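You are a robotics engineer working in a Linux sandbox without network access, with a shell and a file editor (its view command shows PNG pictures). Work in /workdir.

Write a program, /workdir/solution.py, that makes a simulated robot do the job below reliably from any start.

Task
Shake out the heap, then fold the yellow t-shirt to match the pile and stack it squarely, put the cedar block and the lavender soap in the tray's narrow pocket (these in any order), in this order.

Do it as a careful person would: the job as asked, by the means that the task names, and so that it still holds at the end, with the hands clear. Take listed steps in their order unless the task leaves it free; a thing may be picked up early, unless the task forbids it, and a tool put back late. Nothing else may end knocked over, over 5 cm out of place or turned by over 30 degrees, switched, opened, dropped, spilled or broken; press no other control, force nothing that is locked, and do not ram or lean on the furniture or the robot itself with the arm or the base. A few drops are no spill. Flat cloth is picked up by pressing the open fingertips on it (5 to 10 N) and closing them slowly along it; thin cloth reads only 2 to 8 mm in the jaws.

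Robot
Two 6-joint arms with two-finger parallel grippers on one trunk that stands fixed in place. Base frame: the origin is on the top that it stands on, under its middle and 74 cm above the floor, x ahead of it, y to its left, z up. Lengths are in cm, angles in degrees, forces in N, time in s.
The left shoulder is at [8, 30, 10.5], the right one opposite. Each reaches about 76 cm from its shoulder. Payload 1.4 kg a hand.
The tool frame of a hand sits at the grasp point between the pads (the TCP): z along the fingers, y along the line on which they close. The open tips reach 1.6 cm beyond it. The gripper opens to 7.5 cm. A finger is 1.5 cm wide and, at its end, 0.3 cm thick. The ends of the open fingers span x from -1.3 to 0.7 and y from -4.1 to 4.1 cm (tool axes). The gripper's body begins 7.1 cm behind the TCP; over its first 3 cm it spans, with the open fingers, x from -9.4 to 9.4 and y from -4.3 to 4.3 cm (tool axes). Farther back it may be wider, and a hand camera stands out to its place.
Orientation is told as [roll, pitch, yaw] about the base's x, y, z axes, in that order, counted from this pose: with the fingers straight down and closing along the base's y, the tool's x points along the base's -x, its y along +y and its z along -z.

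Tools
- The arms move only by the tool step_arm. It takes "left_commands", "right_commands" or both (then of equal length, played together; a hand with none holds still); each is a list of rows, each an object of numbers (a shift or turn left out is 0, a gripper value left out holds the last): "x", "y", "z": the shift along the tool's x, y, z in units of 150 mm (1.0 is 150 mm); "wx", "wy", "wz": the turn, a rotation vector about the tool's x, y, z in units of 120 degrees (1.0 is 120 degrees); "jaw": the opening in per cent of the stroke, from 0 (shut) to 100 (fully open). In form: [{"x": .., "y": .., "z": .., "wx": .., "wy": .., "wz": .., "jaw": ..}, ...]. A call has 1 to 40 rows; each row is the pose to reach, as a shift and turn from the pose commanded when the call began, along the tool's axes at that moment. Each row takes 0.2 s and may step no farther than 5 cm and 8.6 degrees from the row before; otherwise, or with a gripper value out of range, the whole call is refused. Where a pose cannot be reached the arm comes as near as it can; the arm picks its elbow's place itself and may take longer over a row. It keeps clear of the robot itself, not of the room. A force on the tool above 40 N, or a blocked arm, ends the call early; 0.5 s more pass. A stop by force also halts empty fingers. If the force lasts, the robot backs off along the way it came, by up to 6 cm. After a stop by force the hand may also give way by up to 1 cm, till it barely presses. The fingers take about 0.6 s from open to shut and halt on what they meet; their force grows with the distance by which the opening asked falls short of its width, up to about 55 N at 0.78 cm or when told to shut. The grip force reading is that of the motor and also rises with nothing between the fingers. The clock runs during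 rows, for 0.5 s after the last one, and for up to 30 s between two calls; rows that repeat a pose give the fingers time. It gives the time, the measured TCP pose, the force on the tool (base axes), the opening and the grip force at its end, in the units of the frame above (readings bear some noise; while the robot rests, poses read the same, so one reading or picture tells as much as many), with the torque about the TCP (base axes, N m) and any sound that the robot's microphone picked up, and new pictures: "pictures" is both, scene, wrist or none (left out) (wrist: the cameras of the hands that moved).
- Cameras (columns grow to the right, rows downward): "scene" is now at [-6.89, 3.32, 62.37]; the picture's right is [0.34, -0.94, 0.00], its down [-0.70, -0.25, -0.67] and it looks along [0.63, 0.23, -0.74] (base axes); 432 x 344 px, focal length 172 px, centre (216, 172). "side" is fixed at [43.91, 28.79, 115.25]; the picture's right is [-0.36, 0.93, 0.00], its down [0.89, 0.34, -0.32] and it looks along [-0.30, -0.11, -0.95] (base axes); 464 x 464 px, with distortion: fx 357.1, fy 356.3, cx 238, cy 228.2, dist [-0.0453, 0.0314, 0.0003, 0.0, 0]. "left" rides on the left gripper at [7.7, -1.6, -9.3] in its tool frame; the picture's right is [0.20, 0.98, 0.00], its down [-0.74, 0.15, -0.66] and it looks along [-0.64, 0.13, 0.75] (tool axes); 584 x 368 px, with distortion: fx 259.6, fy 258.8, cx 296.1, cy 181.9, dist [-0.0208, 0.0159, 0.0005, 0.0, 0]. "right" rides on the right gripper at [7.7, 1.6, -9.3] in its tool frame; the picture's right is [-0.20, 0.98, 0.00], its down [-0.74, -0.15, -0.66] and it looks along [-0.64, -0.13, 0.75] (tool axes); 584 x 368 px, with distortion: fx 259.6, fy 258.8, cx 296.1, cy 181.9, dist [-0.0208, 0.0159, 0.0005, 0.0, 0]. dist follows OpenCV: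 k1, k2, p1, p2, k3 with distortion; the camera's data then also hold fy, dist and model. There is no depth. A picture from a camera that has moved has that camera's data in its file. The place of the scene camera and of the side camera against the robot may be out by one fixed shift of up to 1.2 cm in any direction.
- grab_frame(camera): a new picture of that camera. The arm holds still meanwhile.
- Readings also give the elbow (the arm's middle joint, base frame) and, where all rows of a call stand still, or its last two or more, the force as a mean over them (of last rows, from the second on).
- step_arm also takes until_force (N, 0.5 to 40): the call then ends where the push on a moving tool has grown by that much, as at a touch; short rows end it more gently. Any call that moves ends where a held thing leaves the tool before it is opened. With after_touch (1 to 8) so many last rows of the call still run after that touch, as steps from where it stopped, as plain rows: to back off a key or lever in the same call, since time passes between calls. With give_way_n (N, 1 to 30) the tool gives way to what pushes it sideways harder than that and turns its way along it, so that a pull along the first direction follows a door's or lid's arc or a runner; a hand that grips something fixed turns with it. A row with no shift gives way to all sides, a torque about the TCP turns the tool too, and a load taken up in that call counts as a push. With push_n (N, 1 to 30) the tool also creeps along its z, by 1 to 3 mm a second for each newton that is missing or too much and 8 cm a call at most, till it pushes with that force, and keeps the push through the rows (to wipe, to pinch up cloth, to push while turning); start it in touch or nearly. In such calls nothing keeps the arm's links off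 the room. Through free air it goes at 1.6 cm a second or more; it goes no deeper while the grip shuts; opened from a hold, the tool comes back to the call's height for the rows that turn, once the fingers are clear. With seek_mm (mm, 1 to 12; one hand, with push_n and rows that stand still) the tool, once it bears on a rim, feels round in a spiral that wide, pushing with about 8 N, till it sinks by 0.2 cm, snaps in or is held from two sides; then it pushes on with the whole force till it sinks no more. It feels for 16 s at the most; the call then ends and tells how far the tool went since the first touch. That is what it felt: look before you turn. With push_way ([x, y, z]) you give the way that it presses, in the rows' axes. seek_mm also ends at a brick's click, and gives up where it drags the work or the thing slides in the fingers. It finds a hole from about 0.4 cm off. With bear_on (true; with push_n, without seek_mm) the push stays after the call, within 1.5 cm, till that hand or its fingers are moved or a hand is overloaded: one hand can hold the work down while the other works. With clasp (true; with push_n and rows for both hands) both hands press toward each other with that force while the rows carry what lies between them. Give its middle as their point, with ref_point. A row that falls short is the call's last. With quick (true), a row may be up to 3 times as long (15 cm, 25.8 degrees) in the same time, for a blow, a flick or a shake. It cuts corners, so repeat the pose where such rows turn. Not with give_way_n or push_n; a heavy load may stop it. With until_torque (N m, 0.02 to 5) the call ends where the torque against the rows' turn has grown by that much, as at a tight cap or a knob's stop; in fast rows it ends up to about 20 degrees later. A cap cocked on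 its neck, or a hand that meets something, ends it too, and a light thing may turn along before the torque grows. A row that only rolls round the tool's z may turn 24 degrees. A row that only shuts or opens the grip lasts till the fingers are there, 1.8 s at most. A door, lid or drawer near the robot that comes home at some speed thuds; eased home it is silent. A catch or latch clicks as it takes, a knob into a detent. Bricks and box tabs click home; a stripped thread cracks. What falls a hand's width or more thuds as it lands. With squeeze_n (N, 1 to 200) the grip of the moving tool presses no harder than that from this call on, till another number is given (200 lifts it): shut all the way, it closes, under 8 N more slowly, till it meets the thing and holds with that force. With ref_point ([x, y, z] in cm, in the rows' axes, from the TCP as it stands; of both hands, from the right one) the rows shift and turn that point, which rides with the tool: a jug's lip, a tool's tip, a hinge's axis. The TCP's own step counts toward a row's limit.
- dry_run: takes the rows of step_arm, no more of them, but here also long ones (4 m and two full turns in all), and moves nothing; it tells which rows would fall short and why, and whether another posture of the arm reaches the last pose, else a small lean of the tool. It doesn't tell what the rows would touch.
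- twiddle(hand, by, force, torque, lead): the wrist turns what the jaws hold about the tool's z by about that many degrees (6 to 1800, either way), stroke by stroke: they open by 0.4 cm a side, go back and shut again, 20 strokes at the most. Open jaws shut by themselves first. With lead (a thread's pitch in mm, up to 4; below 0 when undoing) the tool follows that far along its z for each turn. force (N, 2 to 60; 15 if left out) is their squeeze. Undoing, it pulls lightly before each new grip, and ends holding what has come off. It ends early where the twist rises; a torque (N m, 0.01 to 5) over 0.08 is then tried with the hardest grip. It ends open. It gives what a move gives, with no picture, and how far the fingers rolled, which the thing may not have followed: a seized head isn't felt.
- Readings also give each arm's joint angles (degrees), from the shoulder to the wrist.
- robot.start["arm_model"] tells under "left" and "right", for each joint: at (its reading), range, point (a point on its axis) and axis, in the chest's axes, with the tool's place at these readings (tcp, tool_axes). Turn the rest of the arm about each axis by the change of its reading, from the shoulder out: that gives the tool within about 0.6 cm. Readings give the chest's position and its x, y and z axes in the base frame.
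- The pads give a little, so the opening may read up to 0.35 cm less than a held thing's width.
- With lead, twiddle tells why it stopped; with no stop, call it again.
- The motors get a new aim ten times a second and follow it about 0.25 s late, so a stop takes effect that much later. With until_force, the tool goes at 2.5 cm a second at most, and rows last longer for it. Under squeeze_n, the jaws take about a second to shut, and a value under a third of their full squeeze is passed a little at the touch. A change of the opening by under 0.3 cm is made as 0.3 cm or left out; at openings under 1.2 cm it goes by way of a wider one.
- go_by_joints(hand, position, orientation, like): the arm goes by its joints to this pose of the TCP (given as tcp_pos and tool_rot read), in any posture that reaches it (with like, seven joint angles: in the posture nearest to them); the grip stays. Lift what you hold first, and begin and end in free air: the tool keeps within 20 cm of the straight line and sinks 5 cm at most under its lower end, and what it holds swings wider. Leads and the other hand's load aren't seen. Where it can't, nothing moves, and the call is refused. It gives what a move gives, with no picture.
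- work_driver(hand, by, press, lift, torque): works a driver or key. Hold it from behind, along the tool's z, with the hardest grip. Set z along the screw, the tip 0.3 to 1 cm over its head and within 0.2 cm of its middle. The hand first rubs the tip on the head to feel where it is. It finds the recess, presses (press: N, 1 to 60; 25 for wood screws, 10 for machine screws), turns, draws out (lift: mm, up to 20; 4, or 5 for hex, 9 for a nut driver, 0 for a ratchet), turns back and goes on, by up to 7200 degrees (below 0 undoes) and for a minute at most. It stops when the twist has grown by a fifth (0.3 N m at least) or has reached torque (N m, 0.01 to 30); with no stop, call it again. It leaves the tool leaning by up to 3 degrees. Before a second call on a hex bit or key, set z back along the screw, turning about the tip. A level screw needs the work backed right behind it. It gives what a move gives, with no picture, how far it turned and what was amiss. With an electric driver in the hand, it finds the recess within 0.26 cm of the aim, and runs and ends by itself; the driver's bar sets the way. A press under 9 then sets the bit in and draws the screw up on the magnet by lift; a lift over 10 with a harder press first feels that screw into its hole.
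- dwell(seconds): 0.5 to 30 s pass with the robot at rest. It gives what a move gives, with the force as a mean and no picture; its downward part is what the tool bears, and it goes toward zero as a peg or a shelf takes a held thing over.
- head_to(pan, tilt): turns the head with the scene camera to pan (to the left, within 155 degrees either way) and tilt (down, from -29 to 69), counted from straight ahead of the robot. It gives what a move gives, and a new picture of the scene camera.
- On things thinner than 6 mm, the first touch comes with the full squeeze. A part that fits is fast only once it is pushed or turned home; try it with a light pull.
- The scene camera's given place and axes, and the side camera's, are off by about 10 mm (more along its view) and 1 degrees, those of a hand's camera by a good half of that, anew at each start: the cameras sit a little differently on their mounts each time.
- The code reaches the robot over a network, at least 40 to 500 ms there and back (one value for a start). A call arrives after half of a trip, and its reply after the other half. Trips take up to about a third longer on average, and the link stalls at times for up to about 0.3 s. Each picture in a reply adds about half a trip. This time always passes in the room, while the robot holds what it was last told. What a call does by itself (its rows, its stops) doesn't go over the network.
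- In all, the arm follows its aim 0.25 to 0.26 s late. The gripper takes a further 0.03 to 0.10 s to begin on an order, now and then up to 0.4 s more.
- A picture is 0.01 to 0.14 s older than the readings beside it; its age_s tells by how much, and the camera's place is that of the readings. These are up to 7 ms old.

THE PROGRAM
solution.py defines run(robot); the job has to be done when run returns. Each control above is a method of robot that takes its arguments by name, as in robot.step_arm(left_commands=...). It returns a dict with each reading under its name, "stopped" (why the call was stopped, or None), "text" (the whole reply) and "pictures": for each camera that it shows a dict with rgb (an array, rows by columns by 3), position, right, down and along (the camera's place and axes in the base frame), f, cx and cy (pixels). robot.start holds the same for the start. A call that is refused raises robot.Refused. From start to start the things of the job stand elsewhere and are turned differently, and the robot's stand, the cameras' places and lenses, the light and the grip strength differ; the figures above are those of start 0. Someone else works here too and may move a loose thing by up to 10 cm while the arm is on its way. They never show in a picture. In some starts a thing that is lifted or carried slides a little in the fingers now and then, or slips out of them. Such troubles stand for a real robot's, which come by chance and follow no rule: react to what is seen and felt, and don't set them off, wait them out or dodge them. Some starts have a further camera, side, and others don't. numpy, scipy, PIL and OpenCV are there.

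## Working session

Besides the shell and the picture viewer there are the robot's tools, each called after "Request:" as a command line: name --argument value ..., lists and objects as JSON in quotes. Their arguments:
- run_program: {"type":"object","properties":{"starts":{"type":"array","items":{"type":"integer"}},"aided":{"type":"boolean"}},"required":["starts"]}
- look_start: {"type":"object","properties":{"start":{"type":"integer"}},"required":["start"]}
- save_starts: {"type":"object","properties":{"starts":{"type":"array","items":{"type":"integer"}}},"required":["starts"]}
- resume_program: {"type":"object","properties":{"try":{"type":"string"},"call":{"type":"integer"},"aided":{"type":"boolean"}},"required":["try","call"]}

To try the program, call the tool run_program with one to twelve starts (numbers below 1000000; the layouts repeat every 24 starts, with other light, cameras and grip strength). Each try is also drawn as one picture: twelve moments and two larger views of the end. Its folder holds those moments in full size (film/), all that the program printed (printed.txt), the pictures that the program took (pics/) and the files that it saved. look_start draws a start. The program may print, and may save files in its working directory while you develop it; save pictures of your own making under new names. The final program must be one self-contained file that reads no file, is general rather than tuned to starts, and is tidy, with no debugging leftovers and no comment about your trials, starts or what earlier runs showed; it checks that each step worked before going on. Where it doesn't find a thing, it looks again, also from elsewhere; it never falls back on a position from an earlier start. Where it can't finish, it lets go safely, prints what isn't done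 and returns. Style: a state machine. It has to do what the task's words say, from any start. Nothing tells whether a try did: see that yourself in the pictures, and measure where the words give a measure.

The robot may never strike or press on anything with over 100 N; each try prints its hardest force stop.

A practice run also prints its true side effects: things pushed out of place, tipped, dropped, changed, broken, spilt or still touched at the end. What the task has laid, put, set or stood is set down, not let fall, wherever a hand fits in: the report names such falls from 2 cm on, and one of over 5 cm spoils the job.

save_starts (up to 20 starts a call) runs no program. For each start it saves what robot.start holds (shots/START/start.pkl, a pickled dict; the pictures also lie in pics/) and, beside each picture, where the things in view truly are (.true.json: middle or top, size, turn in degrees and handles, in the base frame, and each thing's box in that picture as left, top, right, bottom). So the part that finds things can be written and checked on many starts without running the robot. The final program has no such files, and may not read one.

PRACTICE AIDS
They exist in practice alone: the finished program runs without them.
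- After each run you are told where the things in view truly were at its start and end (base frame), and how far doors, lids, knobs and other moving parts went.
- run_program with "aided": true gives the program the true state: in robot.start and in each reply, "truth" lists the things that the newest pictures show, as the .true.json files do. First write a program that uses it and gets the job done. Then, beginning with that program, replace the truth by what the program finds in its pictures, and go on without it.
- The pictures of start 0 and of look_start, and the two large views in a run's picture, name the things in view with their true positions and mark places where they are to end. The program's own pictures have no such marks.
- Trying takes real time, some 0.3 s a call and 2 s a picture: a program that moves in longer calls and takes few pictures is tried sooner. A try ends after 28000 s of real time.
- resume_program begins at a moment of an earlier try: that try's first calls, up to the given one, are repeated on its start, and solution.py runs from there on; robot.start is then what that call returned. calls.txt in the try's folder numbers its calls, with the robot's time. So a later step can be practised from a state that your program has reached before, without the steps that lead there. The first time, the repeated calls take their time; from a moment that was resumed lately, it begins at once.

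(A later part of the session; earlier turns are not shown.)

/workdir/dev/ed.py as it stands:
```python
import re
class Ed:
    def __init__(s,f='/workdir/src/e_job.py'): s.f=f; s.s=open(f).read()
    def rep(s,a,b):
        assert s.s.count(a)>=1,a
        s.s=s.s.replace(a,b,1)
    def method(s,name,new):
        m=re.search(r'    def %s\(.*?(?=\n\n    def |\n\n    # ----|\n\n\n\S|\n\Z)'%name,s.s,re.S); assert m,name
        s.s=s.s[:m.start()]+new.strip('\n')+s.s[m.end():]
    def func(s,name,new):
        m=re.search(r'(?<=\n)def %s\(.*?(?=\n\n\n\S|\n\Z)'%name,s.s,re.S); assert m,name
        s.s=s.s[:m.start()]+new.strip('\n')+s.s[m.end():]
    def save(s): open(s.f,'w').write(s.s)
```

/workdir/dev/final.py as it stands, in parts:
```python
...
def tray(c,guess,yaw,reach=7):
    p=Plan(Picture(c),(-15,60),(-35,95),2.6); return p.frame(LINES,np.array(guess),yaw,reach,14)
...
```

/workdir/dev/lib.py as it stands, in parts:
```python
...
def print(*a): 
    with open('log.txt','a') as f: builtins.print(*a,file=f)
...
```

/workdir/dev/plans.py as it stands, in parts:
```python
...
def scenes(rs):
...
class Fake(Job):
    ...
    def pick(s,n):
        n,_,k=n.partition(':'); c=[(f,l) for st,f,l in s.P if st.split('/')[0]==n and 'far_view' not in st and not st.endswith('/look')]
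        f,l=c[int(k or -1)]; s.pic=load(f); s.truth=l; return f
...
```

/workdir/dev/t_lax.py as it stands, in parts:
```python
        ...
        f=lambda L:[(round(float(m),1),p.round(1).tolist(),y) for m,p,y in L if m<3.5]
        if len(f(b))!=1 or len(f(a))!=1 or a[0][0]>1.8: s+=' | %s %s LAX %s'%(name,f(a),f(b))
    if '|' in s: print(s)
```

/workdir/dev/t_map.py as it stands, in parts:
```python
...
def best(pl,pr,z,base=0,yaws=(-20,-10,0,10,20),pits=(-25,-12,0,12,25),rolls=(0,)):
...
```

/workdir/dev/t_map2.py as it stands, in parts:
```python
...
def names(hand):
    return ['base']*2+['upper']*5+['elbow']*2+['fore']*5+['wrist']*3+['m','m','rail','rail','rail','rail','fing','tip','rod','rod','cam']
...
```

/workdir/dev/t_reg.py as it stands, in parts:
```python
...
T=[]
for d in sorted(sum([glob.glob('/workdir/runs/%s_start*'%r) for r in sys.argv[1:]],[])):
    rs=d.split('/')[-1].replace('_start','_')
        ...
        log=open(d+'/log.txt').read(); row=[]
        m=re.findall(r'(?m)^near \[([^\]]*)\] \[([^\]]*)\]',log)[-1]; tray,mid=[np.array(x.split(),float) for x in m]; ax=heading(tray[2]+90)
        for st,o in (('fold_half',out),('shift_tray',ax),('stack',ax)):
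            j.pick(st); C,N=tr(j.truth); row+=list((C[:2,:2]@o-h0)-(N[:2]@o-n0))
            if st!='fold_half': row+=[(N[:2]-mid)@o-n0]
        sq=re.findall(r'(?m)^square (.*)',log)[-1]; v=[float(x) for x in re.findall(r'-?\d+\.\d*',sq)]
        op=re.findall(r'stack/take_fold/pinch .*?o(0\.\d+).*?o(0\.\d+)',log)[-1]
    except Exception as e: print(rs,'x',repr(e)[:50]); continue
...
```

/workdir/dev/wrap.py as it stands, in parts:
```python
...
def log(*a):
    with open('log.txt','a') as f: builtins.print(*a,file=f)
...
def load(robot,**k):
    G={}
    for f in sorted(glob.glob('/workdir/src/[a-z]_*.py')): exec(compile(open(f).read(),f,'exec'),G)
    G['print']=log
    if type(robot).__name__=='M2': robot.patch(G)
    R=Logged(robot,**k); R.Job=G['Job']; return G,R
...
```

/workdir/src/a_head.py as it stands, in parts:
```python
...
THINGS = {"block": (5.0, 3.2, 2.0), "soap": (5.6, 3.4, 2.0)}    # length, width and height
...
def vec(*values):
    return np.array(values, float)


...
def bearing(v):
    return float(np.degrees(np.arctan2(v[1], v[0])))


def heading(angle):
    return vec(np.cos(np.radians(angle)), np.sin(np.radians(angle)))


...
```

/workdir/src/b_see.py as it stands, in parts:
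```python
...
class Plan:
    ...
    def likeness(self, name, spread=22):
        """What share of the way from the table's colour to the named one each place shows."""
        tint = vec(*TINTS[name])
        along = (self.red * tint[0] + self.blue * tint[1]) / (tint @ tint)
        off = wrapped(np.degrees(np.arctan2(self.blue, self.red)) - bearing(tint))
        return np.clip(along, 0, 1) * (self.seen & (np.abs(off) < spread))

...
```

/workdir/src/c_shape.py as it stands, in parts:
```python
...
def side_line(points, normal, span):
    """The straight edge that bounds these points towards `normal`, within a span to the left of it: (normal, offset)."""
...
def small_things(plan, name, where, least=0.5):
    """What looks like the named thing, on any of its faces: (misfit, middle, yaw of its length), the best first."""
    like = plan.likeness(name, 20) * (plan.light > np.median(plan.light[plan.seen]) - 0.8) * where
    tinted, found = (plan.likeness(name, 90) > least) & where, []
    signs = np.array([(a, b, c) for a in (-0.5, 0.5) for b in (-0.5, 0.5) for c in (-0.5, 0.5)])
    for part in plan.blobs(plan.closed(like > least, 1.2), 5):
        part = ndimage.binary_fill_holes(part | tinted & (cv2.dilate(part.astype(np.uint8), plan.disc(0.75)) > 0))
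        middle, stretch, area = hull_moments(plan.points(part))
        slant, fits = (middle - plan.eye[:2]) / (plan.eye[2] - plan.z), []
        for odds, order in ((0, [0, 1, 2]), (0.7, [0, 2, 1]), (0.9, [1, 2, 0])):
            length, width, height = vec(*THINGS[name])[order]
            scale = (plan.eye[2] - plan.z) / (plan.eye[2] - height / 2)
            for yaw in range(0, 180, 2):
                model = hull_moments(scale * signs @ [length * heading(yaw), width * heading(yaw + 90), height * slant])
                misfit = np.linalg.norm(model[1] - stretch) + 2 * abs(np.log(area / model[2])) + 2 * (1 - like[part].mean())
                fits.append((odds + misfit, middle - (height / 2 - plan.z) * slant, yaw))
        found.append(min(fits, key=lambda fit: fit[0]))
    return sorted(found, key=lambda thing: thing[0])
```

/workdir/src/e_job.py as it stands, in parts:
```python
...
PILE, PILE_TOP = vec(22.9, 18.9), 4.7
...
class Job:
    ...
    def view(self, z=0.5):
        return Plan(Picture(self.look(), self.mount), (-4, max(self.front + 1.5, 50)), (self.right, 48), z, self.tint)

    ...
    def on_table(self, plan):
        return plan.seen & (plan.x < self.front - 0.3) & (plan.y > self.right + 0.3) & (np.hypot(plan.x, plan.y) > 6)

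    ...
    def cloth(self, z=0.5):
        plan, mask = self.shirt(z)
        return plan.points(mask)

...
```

View /workdir/out/a.png

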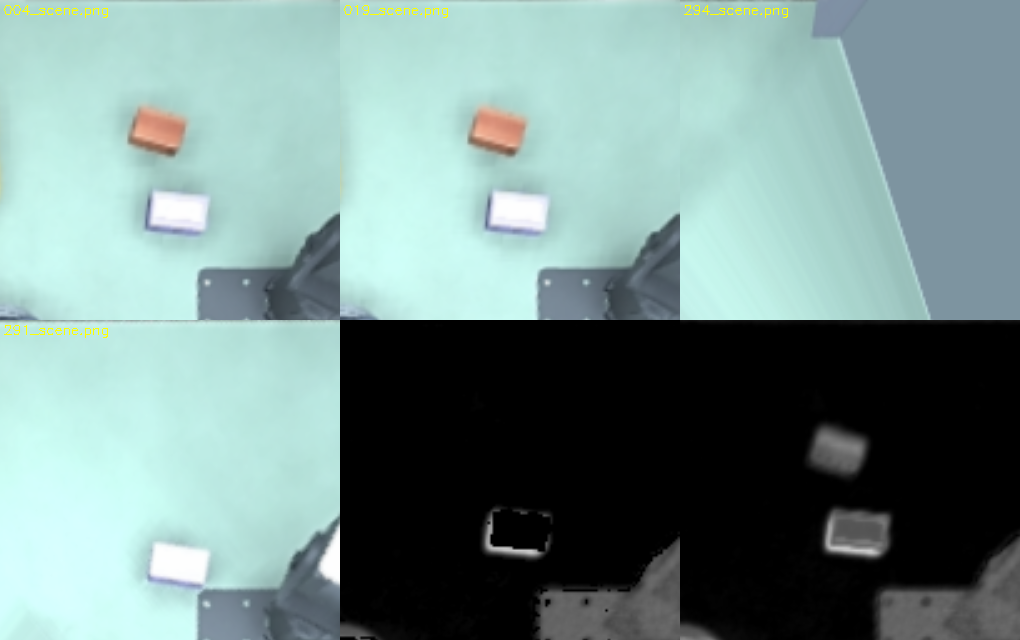

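```bash
cd /workdir/dev; python3 - <<'E'
from ed import Ed
e=Ed('/workdir/src/c_shape.py')
e.rep('''    like = plan.likeness(name, 20) * (plan.light > np.median(plan.light[plan.seen]) - 0.8) * where
''','''    burnt = (plan.rgb.min(-1) > 228) & (plan.red > 0.1) & (name == "soap")     # glare turns its pale top white
    like = np.maximum(plan.likeness(name, 20), 0.45 * burnt) * (plan.light > np.median(plan.light[plan.seen]) - 0.8) * where
''')
e.rep('''2 * (1 - like[part].mean())''','''2 * pale''')
e.rep('''        slant, fits = (middle - plan.eye[:2]) / (plan.eye[2] - plan.z), []
''','''        pale = 1 - np.minimum(like[part] / (2 * least), 1).mean()
        slant, fits = (middle - plan.eye[:2]) / (plan.eye[2] - plan.z), []
''')
e.save()
E
cat > t_lax2.py <<'E'
from plans import *
import json
f=lambda L:[(round(float(m),1),p.round(1).tolist(),y) for m,p,y in L if m<3.2]
D=sorted(glob.glob('/workdir/runs/04[1468]_start*')+glob.glob('/workdir/runs/050_start*')); best=[]
for d in D:
    rs=d.split('/')[-1].replace('_start','_')
    try: j=Fake(rs)
    except Exception as e: continue
    S,_=scenes(rs); s=rs
    for k in (1,):
        j.pic=load(S[k]); plan=j.view(1.0)
        for name in THINGS:
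            a=small_things(plan,name,j.on_table(plan),0.5); b=small_things(plan,name,j.on_table(plan),0.27); best.append(b[0][0] if b else 9)
            if len(f(b))!=1 or len(f(a))!=1 or a[0][0]>2 or b[0][0]>1.5: s+=' | %s %s LAX %s'%(name,f(a),f(b))
    if '|' in s: print(s)
print(np.quantile(best,(.5,.9,1)))
j=Fake('050_547'); S,_=scenes('050_547'); j.pic=load(S[-4]); plan=j.view(1.0); print(f(small_things(plan,'soap',j.on_table(plan),.27)))
E
python3 t_lax2.py; for s in 530 534 547 506 523; do echo == $s; grep -E "^far |^spread " ../runs/050_start$s/log.txt | sed -E 's/([0-9]\.[0-9])[0-9]{3,}/\1/g; s/ +/ /g' | tr '\n' '|'; echo; done
```

```text
041_336 | soap [(0.7, [28.9, -13.7], 62)] LAX [(0.3, [28.9, -13.7], 62), (2.7, [5.6, -23.9], 80)]
041_342 | soap [(0.9, [18.2, -24.0], 88)] LAX [(0.5, [18.2, -24.0], 90), (2.8, [5.7, 23.9], 92)]
041_345 | soap [(0.8, [27.1, -13.1], 84)] LAX [(0.5, [27.1, -13.2], 86), (2.3, [11.6, -34.4], 178), (2.8, [6.3, 23.3], 68)]
041_361 | soap [(1.0, [26.8, -16.7], 68)] LAX [(0.6, [26.8, -16.7], 70), (2.4, [5.8, 24.1], 86), (2.4, [11.3, -35.2], 12), (2.5, [5.6, -24.3], 78), (3.2, [3.8, -33.1], 84)]
041_363 | soap [(1.0, [28.6, -15.6], 100)] LAX [(0.4, [28.7, -15.6], 102), (2.0, [13.8, 36.9], 56), (2.3, [5.7, -24.2], 88), (2.6, [11.5, -33.4], 26), (2.8, [5.8, 23.9], 88)]
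041_367 | soap [(0.9, [20.8, -22.2], 82)] LAX [(0.5, [20.8, -22.2], 84), (2.7, [5.8, 23.8], 98)]
041_371 | soap [(0.8, [29.6, -27.2], 86)] LAX [(0.3, [29.6, -27.2], 90), (2.1, [5.5, -23.9], 80)]
041_383 | soap [(1.1, [23.7, -24.0], 78)] LAX [(0.7, [23.7, -24.0], 82), (2.4, [5.7, -24.2], 82), (2.9, [5.8, 23.8], 104)]
044_388 | soap [(1.1, [24.0, -23.9], 100)] LAX [(0.5, [24.1, -23.9], 102), (2.3, [5.7, 24.2], 90), (2.4, [5.8, -24.1], 86), (3.0, [11.8, -38.3], 166), (3.2, [4.3, -31.9], 62)]
044_392 | soap [(0.9, [28.8, -26.4], 76)] LAX [(0.5, [28.8, -26.5], 80), (2.3, [5.7, -24.3], 84), (2.8, [5.7, 24.1], 90)]
044_396 | soap [(1.0, [28.2, -35.6], 78)] LAX [(0.8, [28.3, -35.7], 86), (2.7, [5.7, 23.9], 92)]
044_399 | soap [(0.9, [21.1, -23.2], 92)] LAX [(0.4, [21.1, -23.1], 94), (2.7, [5.8, 23.8], 98)]
044_401 | soap [(0.9, [29.5, -15.0], 108)] LAX [(0.6, [29.4, -15.0], 110), (1.9, [11.3, -34.7], 178), (2.2, [5.8, 23.9], 80), (2.5, [5.7, -24.0], 80)]
044_418 | soap [(1.0, [21.4, -22.2], 114)] LAX [(0.5, [21.3, -22.2], 114), (2.7, [5.7, 23.9], 84)]
044_421 | soap [(1.1, [28.2, -23.2], 96)] LAX [(0.7, [28.2, -23.2], 98), (2.2, [5.7, -24.1], 82), (2.7, [5.8, 23.9], 84)]
044_422 | soap [(0.9, [27.0, -27.2], 84)] LAX [(0.5, [27.1, -27.2], 84), (2.9, [5.7, 23.9], 88)]
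044_424 | soap [(1.0, [22.7, -23.2], 102)] LAX [(0.6, [22.7, -23.2], 104), (2.4, [5.7, -24.3], 84), (2.9, [5.9, 23.8], 90)]
044_426 | soap [(1.5, [22.3, -21.8], 78)] LAX [(0.8, [22.3, -22.0], 82), (3.0, [5.9, 23.6], 78)]
044_427 | soap [(0.8, [14.9, -17.7], 82)] LAX [(0.3, [14.9, -17.7], 84), (3.0, [5.7, 23.8], 98)]
046_432 | soap [(0.7, [29.0, -13.6], 62)] LAX [(0.4, [29.0, -13.6], 60), (1.4, [11.3, -34.7], 2)]
046_434 | soap [(0.7, [13.6, -18.6], 64)] LAX [(0.5, [13.6, -18.6], 64), (2.9, [5.8, 23.7], 94)]
046_438 | soap [(1.0, [18.1, -24.0], 88)] LAX [(0.4, [18.0, -24.0], 90), (2.4, [5.9, 23.9], 94)]
046_441 | soap [(1.1, [27.1, -13.2], 82)] LAX [(0.3, [27.1, -13.2], 84), (3.0, [5.9, 23.5], 74)]
046_445 | soap [(1.0, [28.1, -23.2], 96)] LAX [(0.6, [28.1, -23.2], 98), (2.5, [5.7, 23.8], 100)]
046_457 | soap [(0.9, [26.7, -16.6], 66)] LAX [(0.6, [26.7, -16.6], 70), (2.0, [11.7, -35.0], 4), (2.1, [5.6, -23.9], 68), (3.0, [5.8, 23.7], 94)]
046_459 | soap [(1.0, [28.7, -15.6], 100)] LAX [(0.5, [28.8, -15.6], 102), (2.0, [5.6, -23.9], 72), (2.8, [4.3, -32.1], 78), (2.8, [11.7, -35.0], 22), (3.1, [5.7, 23.7], 78)]
046_461 | soap [(1.3, [22.2, -19.8], 114)] LAX [(0.6, [22.3, -19.8], 116), (2.7, [5.8, 23.9], 86)]
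046_475 | soap [(1.0, [14.8, -17.7], 84)] LAX [(0.4, [14.8, -17.7], 86), (2.8, [5.7, 23.9], 96)]
048_488 | soap [(0.8, [28.7, -26.3], 76)] LAX [(0.5, [28.7, -26.4], 80), (2.6, [5.7, 23.9], 94)]
048_490 | soap [(1.2, [21.3, -22.2], 112)] LAX [(0.7, [21.3, -22.2], 114), (3.1, [5.7, -24.4], 88), (3.2, [5.9, 23.9], 92)]
048_492 | soap [(0.9, [28.3, -35.6], 82)] LAX [(0.7, [28.3, -35.7], 84), (2.2, [5.7, -24.2], 88), (2.7, [5.7, 23.7], 88)]
048_494 | soap [(0.9, [27.1, -27.3], 82)] LAX [(0.7, [27.1, -27.3], 86), (2.6, [5.8, -24.4], 84), (3.2, [5.9, 24.0], 94)]
048_497 | soap [(1.1, [29.5, -15.1], 108)] LAX [(0.6, [29.5, -15.1], 110), (2.1, [4.4, -32.9], 70), (2.8, [5.8, -24.4], 86), (3.1, [5.9, 23.5], 30)]
048_513 | soap [(1.5, [27.0, -13.1], 84)] LAX [(0.3, [27.1, -13.2], 86), (1.8, [13.8, 36.8], 54), (3.2, [5.2, -24.2], 92)]
048_519 | soap [(1.2, [21.2, -23.1], 92)] LAX [(0.5, [21.2, -23.1], 94), (2.8, [5.9, 24.0], 88)]
048_520 | soap [(1.1, [22.6, -23.3], 102)] LAX [(0.5, [22.7, -23.3], 104), (2.6, [5.8, 23.9], 94), (2.7, [5.6, -24.4], 76)]
048_524 | soap [(0.8, [22.0, -20.5], 74)] LAX [(0.5, [22.1, -20.5], 74), (2.7, [5.8, 24.1], 84)]
050_490 | soap [(1.1, [21.3, -22.1], 114)] LAX [(0.6, [21.3, -22.1], 114), (2.8, [5.8, -24.3], 90), (3.1, [5.9, 23.9], 88)]
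050_513 | soap [(1.6, [26.9, -13.2], 88)] LAX [(0.3, [27.1, -13.2], 86), (2.5, [13.9, 36.8], 54), (3.1, [5.9, 23.7], 74)]
050_519 | soap [(1.1, [21.2, -23.1], 90)] LAX [(0.4, [21.2, -23.1], 92), (2.8, [5.8, 24.0], 94)]
050_528 | soap [(1.0, [28.9, -13.6], 62)] LAX [(0.5, [29.0, -13.7], 58), (2.6, [4.2, -32.4], 72), (2.9, [5.9, 23.8], 94), (2.9, [10.7, -33.6], 130), (2.9, [5.6, -24.3], 84)]
050_529 | soap [(0.8, [26.6, -16.7], 66)] LAX [(0.6, [26.6, -16.6], 68), (2.0, [11.5, -34.7], 8), (2.8, [3.9, -32.2], 70), (2.9, [5.6, -24.2], 82), (3.0, [5.7, 23.8], 84)]
050_531 | soap [(1.2, [28.6, -15.5], 100)] LAX [(0.5, [28.6, -15.6], 102), (1.8, [11.2, -34.6], 8), (2.3, [5.8, 24.1], 88), (3.1, [4.4, -32.4], 68)]
050_533 | soap [(1.1, [22.3, -19.7], 118)] LAX [(0.5, [22.3, -19.8], 118), (2.3, [5.8, -24.3], 88), (2.6, [5.8, 24.0], 88)]
050_547 | soap [] LAX [(0.8, [14.7, -17.7], 84)]
[0.41321366 0.60194861 0.79780916]
[]
== 530
spread 12.0 35.5 37.5 809.0|far left [30.3 17.9] 1.4|far right [ 37.1 -18.3] 8.1|far left [29.4 17.6] 0.3|far right [ 31.7 -15.3] 1.2|
== 534
spread 15.9 39.25 43.0 787.0|far left [33.4 18.1] 3.3|far right [ 43.1 -15.2] 11.6|far left [30.4 17.7] -0.9|far right [ 32.25 -19.5] 0.7|
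== 547
spread 12.0 36.25 38.25 714.125|far left [32.2 18.9 ] 3.5|far right [ 37.4 -17.4] 6.0|far left [28.7 18.6] -0.9|far right [ 37.4 -14.7] 6.4|far left [28.7 18.5] -0.8|far right [ 36.4 -14.5] 5.4|far left [28.7 18.5] -0.9|far right [30.4 -1.9] 0.0|
== 506
spread 12.0 36.0 38.25 810.5|far left [33.0 17.5 ] 3.5|far right [ 37.1 -18.9] 7.5|far left [29.5 18.0] -1.3|far right [ 34.9 -15.5] 3.6|far left [29.5 17.7] -1.3|far right [31.25 1.9] 0.1|
== 523
spread 12.0 37.75 38.0 721.625|far left [31.9 18.0] 3.0|far right [ 37.3 -17.8] 7.4|far left [29.9 18.1] 0.4|far right [ 33.9 -15.2] 3.0|far left [29.6 18.7] 0.2|far right [30. 2.9] -0.1|
```

```bash
cd /workdir/dev; rm -f ../out/a.png; N=6 S=5 X=2,46 Y=-26,24 python3 plans.py spread,fold_near,draw_in,fold_far:0,fold_far,draw_out 050_530 050_506 050_523 048_482 050_534; grep -E "fold_far|draw_in" ../runs/050_start530/log.txt | sed -E 's/t=[0-9.]+ real=[0-9]+//; s/F\[[^]]*\]//g; s/ +/ /g' | cut -c1-170
```

```text
[70] step draw_in/drag/pinch | l [16.4,20.1,2.0] [-8,0,17] o0.35 g55 | r [23.5,-16.1,2.0] [9,-1,11] o0.35 g16
[71] step draw_in/drag/pinch | r [23.2,-16.7,2.4] [7,1,11] o0.33 g16
[72] step draw_in/drag/carry | l [13.3,14.9,2.6] [-1,1,6] o0.33 g55 | r [13.8,-23.0,2.7] [2,-1,0] o0.33 g14
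[73] step draw_in/drag/let_go/aside | l [24.1,41.8,14.7] [0,0,6] o3.04 g0 | r [24.3,-41.4,14.6] [0,0,-1] o3.04 g0
[75] step fold_far/pinch | r [35.2,-17.4,1.6] [4,0,89] o0.33 g9
[76] step fold_far/pinch | r [34.5,-17.7,2.2] [6,1,89] o0.33 g8
[77] step fold_far/follow/carry | r [23.7,-17.5,2.6] [-20,0,90] o0.33 g8
[78] step fold_far/let_go/aside | r [24.2,-41.6,14.6] [0,0,-1] o3.04 g0
```

View /workdir/out/a.png

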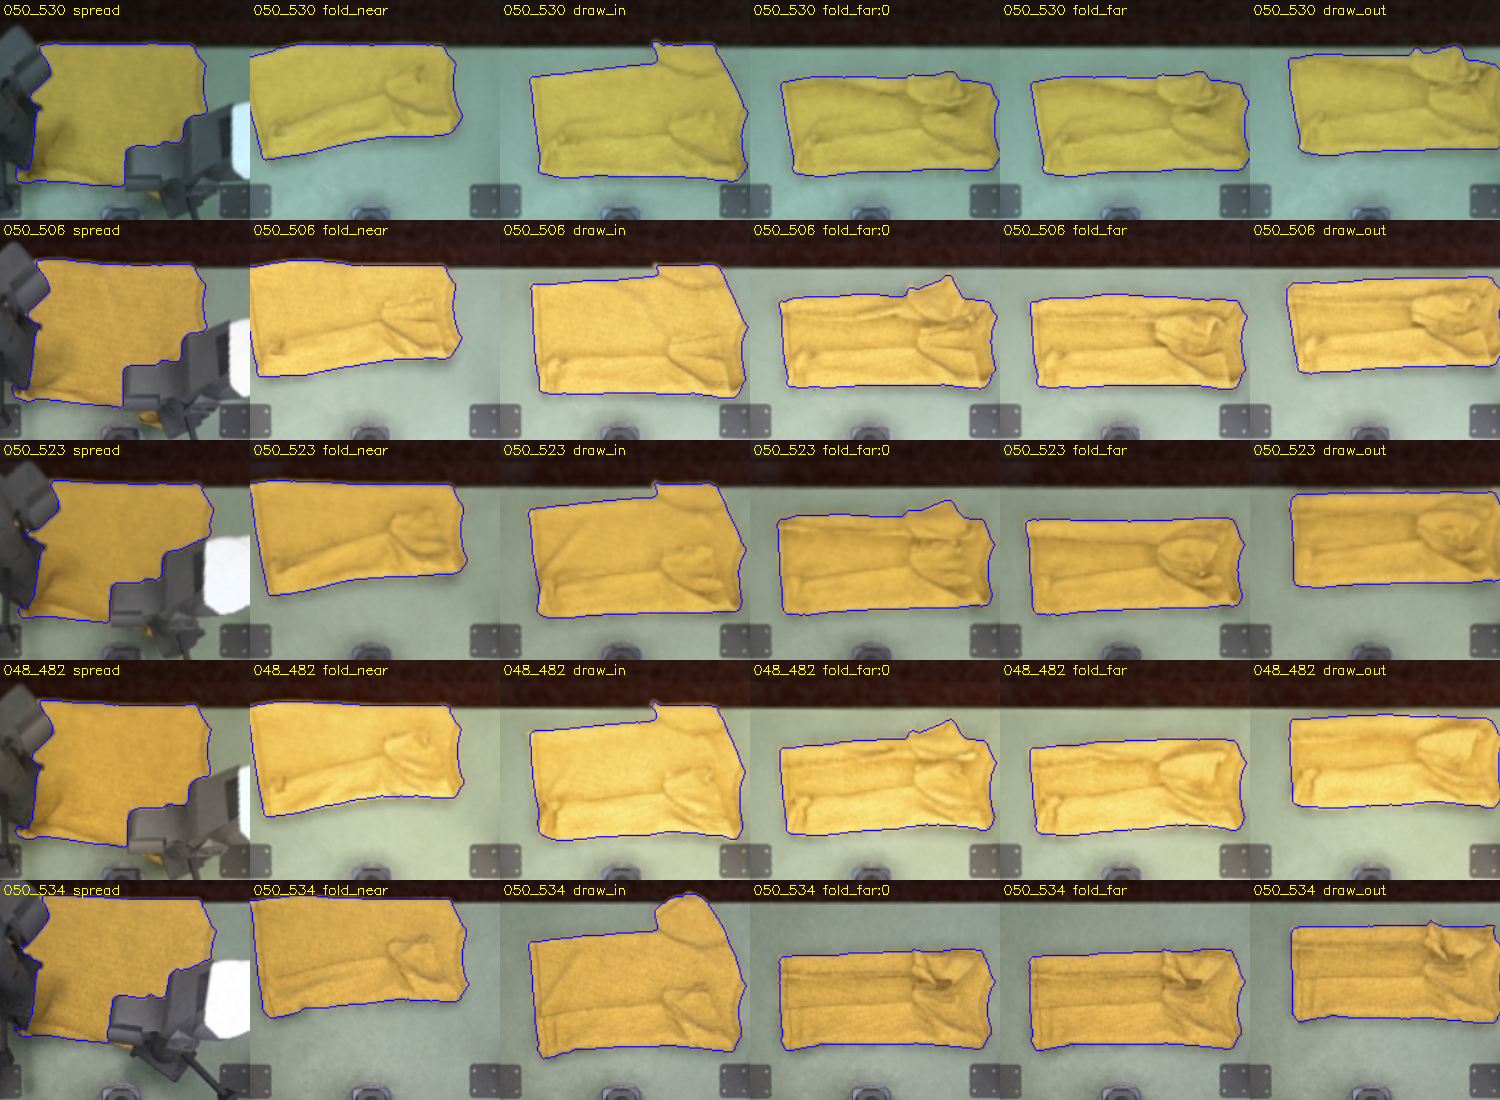

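```bash
cd /workdir/dev; cat > t_reg2.py <<'E'
"""what predicts the skew of the roll-over"""
from plans import *
import pickle
T=[];names=[]
for d in sorted(sum([glob.glob('/workdir/runs/%s_start*'%r) for r in sys.argv[1:]],[])):
    rs=d.split('/')[-1].replace('_start','_')
    try:
        j=Fake(rs); log=open(d+'/log.txt').read()
        m=re.findall(r'(?m)^near \[([^\]]*)\] \[([^\]]*)\]',log)[-1]; tray,mid=[np.array(x.split(),float) for x in m]; ax=heading(tray[2]+90); al=heading(tray[2])
        sq=re.findall(r'(?m)^square (.*)',log)[-1]; v=np.array([float(x) for x in re.findall(r'-?\d+\.\d*',sq)])
        op=re.findall(r'stack/take_fold/pinch .*?o(0\.\d+).*?o(0\.\d+)',log)[-1]
        c=[f for st,f,l in j.P if (st.startswith('shift_tray') or st.startswith('recover')) and 'far_view' not in st]
        k=[i for i,(st,f,l) in enumerate(j.P) if st.startswith('stack')][-1]; j.pic=load(j.P[k-1][1])
        P=j.cloth(PILE_TOP+1.5); x,y=P.mean(0)
        fold=side_line(P,vec(0,1),-x+vec(-7,7))[0]; far,near=(side_line(P,vec(w,0),w*y+vec(-7,7))[0] for w in (1,-1))
        Q=(P-mid)@np.array([al,ax]).T; e=lambda lo,hi:np.quantile(Q[(Q[:,0]>lo)&(Q[:,0]<hi),1],(.005,.995)); a0,a1=np.quantile(Q[:,0],(.003,.997))
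        t=tray[2]+90; er=[np.array(x.split(),float) for x in re.findall(r'errors \w+ \d \[([^\]]*)\]',log)]
        T.append([v[4:6].mean(),v[8:10].mean(),float(op[0]),float(op[1]),bearing(fold)-90-t,bearing(far)-t,bearing(-near)-t,e(a0+1,a0+5).mean(),e(a1-8,a1-4).mean(),np.ptp(e(a0+1,a0+5)),er[0][3],er[0][4],er[1][3],er[1][4]]); names.append(rs)
    except Exception as ex: continue
T=np.array(T); H='collar foldend oL oR foldskew far near midfold midloose width Lbend Laside Rbend Raside'.split(); print(' '*7,*['%6s'%h[:6] for h in H])
for i in np.argsort(T[:,0]): print(names[i],*['%6.2f'%x for x in T[i]])
print('mean   ',*['%6.2f'%x for x in T.mean(0)]); print('r      ',*['%6.2f'%x for x in np.corrcoef(T.T)[0]])
pickle.dump((names,T),open('/tmp/reg.pkl','wb'))
E
python3 t_reg2.py 046 048 050
```

```text
        collar folden     oL     oR foldsk    far   near midfol midloo  width  Lbend Laside  Rbend Raside
050_547  -2.50  -0.80   0.61   0.61   0.26  -4.17  -8.57  -0.66  -2.36  19.83   3.30   0.00   4.70  -0.10
050_530  -2.10  -0.75   0.53   0.53   2.00  -6.84  -3.65  -0.01  -1.02  21.27  -0.80   1.20  -1.50  -2.90
048_506  -1.75  -0.35   0.50   0.36   3.12   1.48  -4.57   0.19  -0.39  18.79  -1.30   1.20  -1.20  -3.00
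050_534  -1.70  -0.05   0.58   0.32  -0.73  -0.18  -6.03  -0.87  -1.48  18.54  -1.10   1.30   0.00   0.40
046_432  -1.40  -1.40   0.43   0.48  -1.71  -2.13 -10.93  -1.17  -2.26  17.86   4.80  -1.40  -1.10   0.60
050_506  -1.15   0.10   0.57   0.36  -1.53  -5.15  -8.21  -1.05  -2.23  18.06  -1.40   1.30  -1.20  -3.00
048_497  -1.05   0.30   0.53   0.46  -0.68   0.98  -4.03  -1.11  -1.30  18.72   3.30   0.10   2.50  -1.00
048_492  -0.95   0.15   0.64   0.42  -0.23  -3.28  -4.21  -0.35  -1.24  18.29  -0.00   0.30   5.20   1.60
050_531  -0.85  -0.90   0.53   0.63  -1.65   1.74  -4.18  -0.13  -1.21  18.01  -2.90  -0.50   1.00   1.90
050_490  -0.80  -0.80   0.54   0.54  -1.53  -3.11  -2.22  -0.53  -0.94  18.32   2.60  -1.10   1.60  -1.80
050_529  -0.60   0.50   0.55   0.55  -4.34  -5.36 -15.34   0.02  -2.65  16.22  -0.60   0.10  -3.00   0.50
050_528  -0.60   0.05   0.56   0.32  -0.20   1.50  -3.28  -0.64  -0.97  18.69   4.40  -1.30  -0.90   0.20
050_523  -0.35   0.25   0.58   0.37  -3.79  -3.32 -11.37  -0.49  -1.85  17.49   3.20  -0.10   5.00   0.10
048_488  -0.30   0.10   0.54   0.43  -1.35  -1.06  -7.99  -0.67  -1.70  17.60   4.20   1.30  -1.10   0.70
046_475  -0.25  -0.25   0.59   0.43   0.58  -3.61  -3.75   0.08  -0.62  19.28   3.50  -0.30   4.70   0.10
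046_436  -0.25  -0.55   0.53   0.46  -0.87  -1.18  -4.06  -0.46  -0.79  17.71  -0.60   2.00   1.90   0.50
048_524   0.20   0.45   0.55   0.36  -1.12   1.19  -7.23  -0.31  -1.12  17.77   2.70   2.30   3.20  -1.50
048_520   0.20  -0.40   0.48   0.45  -2.78  -0.71  -4.63  -0.27  -0.98  17.85   2.00  -0.50   0.70  -1.20
050_513   0.20  -0.40   0.62   0.52  -2.11   0.50  -5.47  -1.10  -1.64  17.50   1.50  -1.40  -1.90   0.80
048_490   0.25   0.45   0.51   0.39  -1.69  -2.41   1.90   0.00  -0.43  18.28   2.60  -1.10   1.50  -1.80
046_457   0.25  -0.60   0.62   0.34   3.54   3.97  -0.41   0.05   0.63  18.06  -0.50   0.30  -3.00   0.50
048_494   0.30  -0.15   0.51   0.43   0.83   2.05   3.04  -0.14  -0.25  19.20  -2.10   1.70  -0.30   0.50
046_438   0.45  -0.15   0.51   0.42   2.00  -0.81  -6.38  -0.04  -0.75  18.07  -0.90   1.40  -0.20   0.50
046_445   0.55  -0.20   0.51   0.34   0.87   0.64  -3.45   0.05  -0.34  17.09   2.90   0.90   1.80   0.40
046_441   0.60  -0.45   0.56   0.84  -1.01   1.19   1.14  -0.75  -0.70  17.50   1.90  -1.40  -2.20   0.80
048_482   0.70   0.95   0.61   0.36   2.00   2.00  -6.69  -0.66  -1.05  17.10  -1.10   1.30  -1.20  -3.00
048_519   0.75  -0.20   0.59   0.24  -1.95   1.56  -4.59  -0.54  -0.94  17.61   2.80  -0.70  -1.40  -1.70
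046_459   0.80   0.50   0.55   0.48  -0.51  -4.39  -6.42   0.12  -0.78  18.31  -3.10  -0.70   1.40   1.60
050_519   0.95   0.25   0.56   0.36  -0.65  -2.86  -4.84  -0.44  -1.28  17.71   2.70  -0.50  -1.30  -1.60
046_461   1.00  -0.25   0.55   0.36  -0.44  -1.15  -2.97  -0.44  -0.74  17.80  -1.40  -1.20  -2.30  -0.70
046_463   1.00   0.10   0.54   0.38  -1.49   0.13  -6.74  -0.28  -0.81  16.79  -2.70  -2.00   1.70   2.70
046_467   1.40  -0.10   0.65   0.34   0.96  -2.55  -4.84  -0.50  -1.05  17.55  -2.70   1.10  -1.60   1.50
mean     -0.22  -0.14   0.55   0.43  -0.51  -1.10  -5.03  -0.41  -1.10  18.09   0.79   0.11   0.36  -0.23
r         1.00   0.40   0.15  -0.25  -0.03   0.32   0.26   0.19   0.44  -0.60  -0.18  -0.18  -0.23   0.24
```

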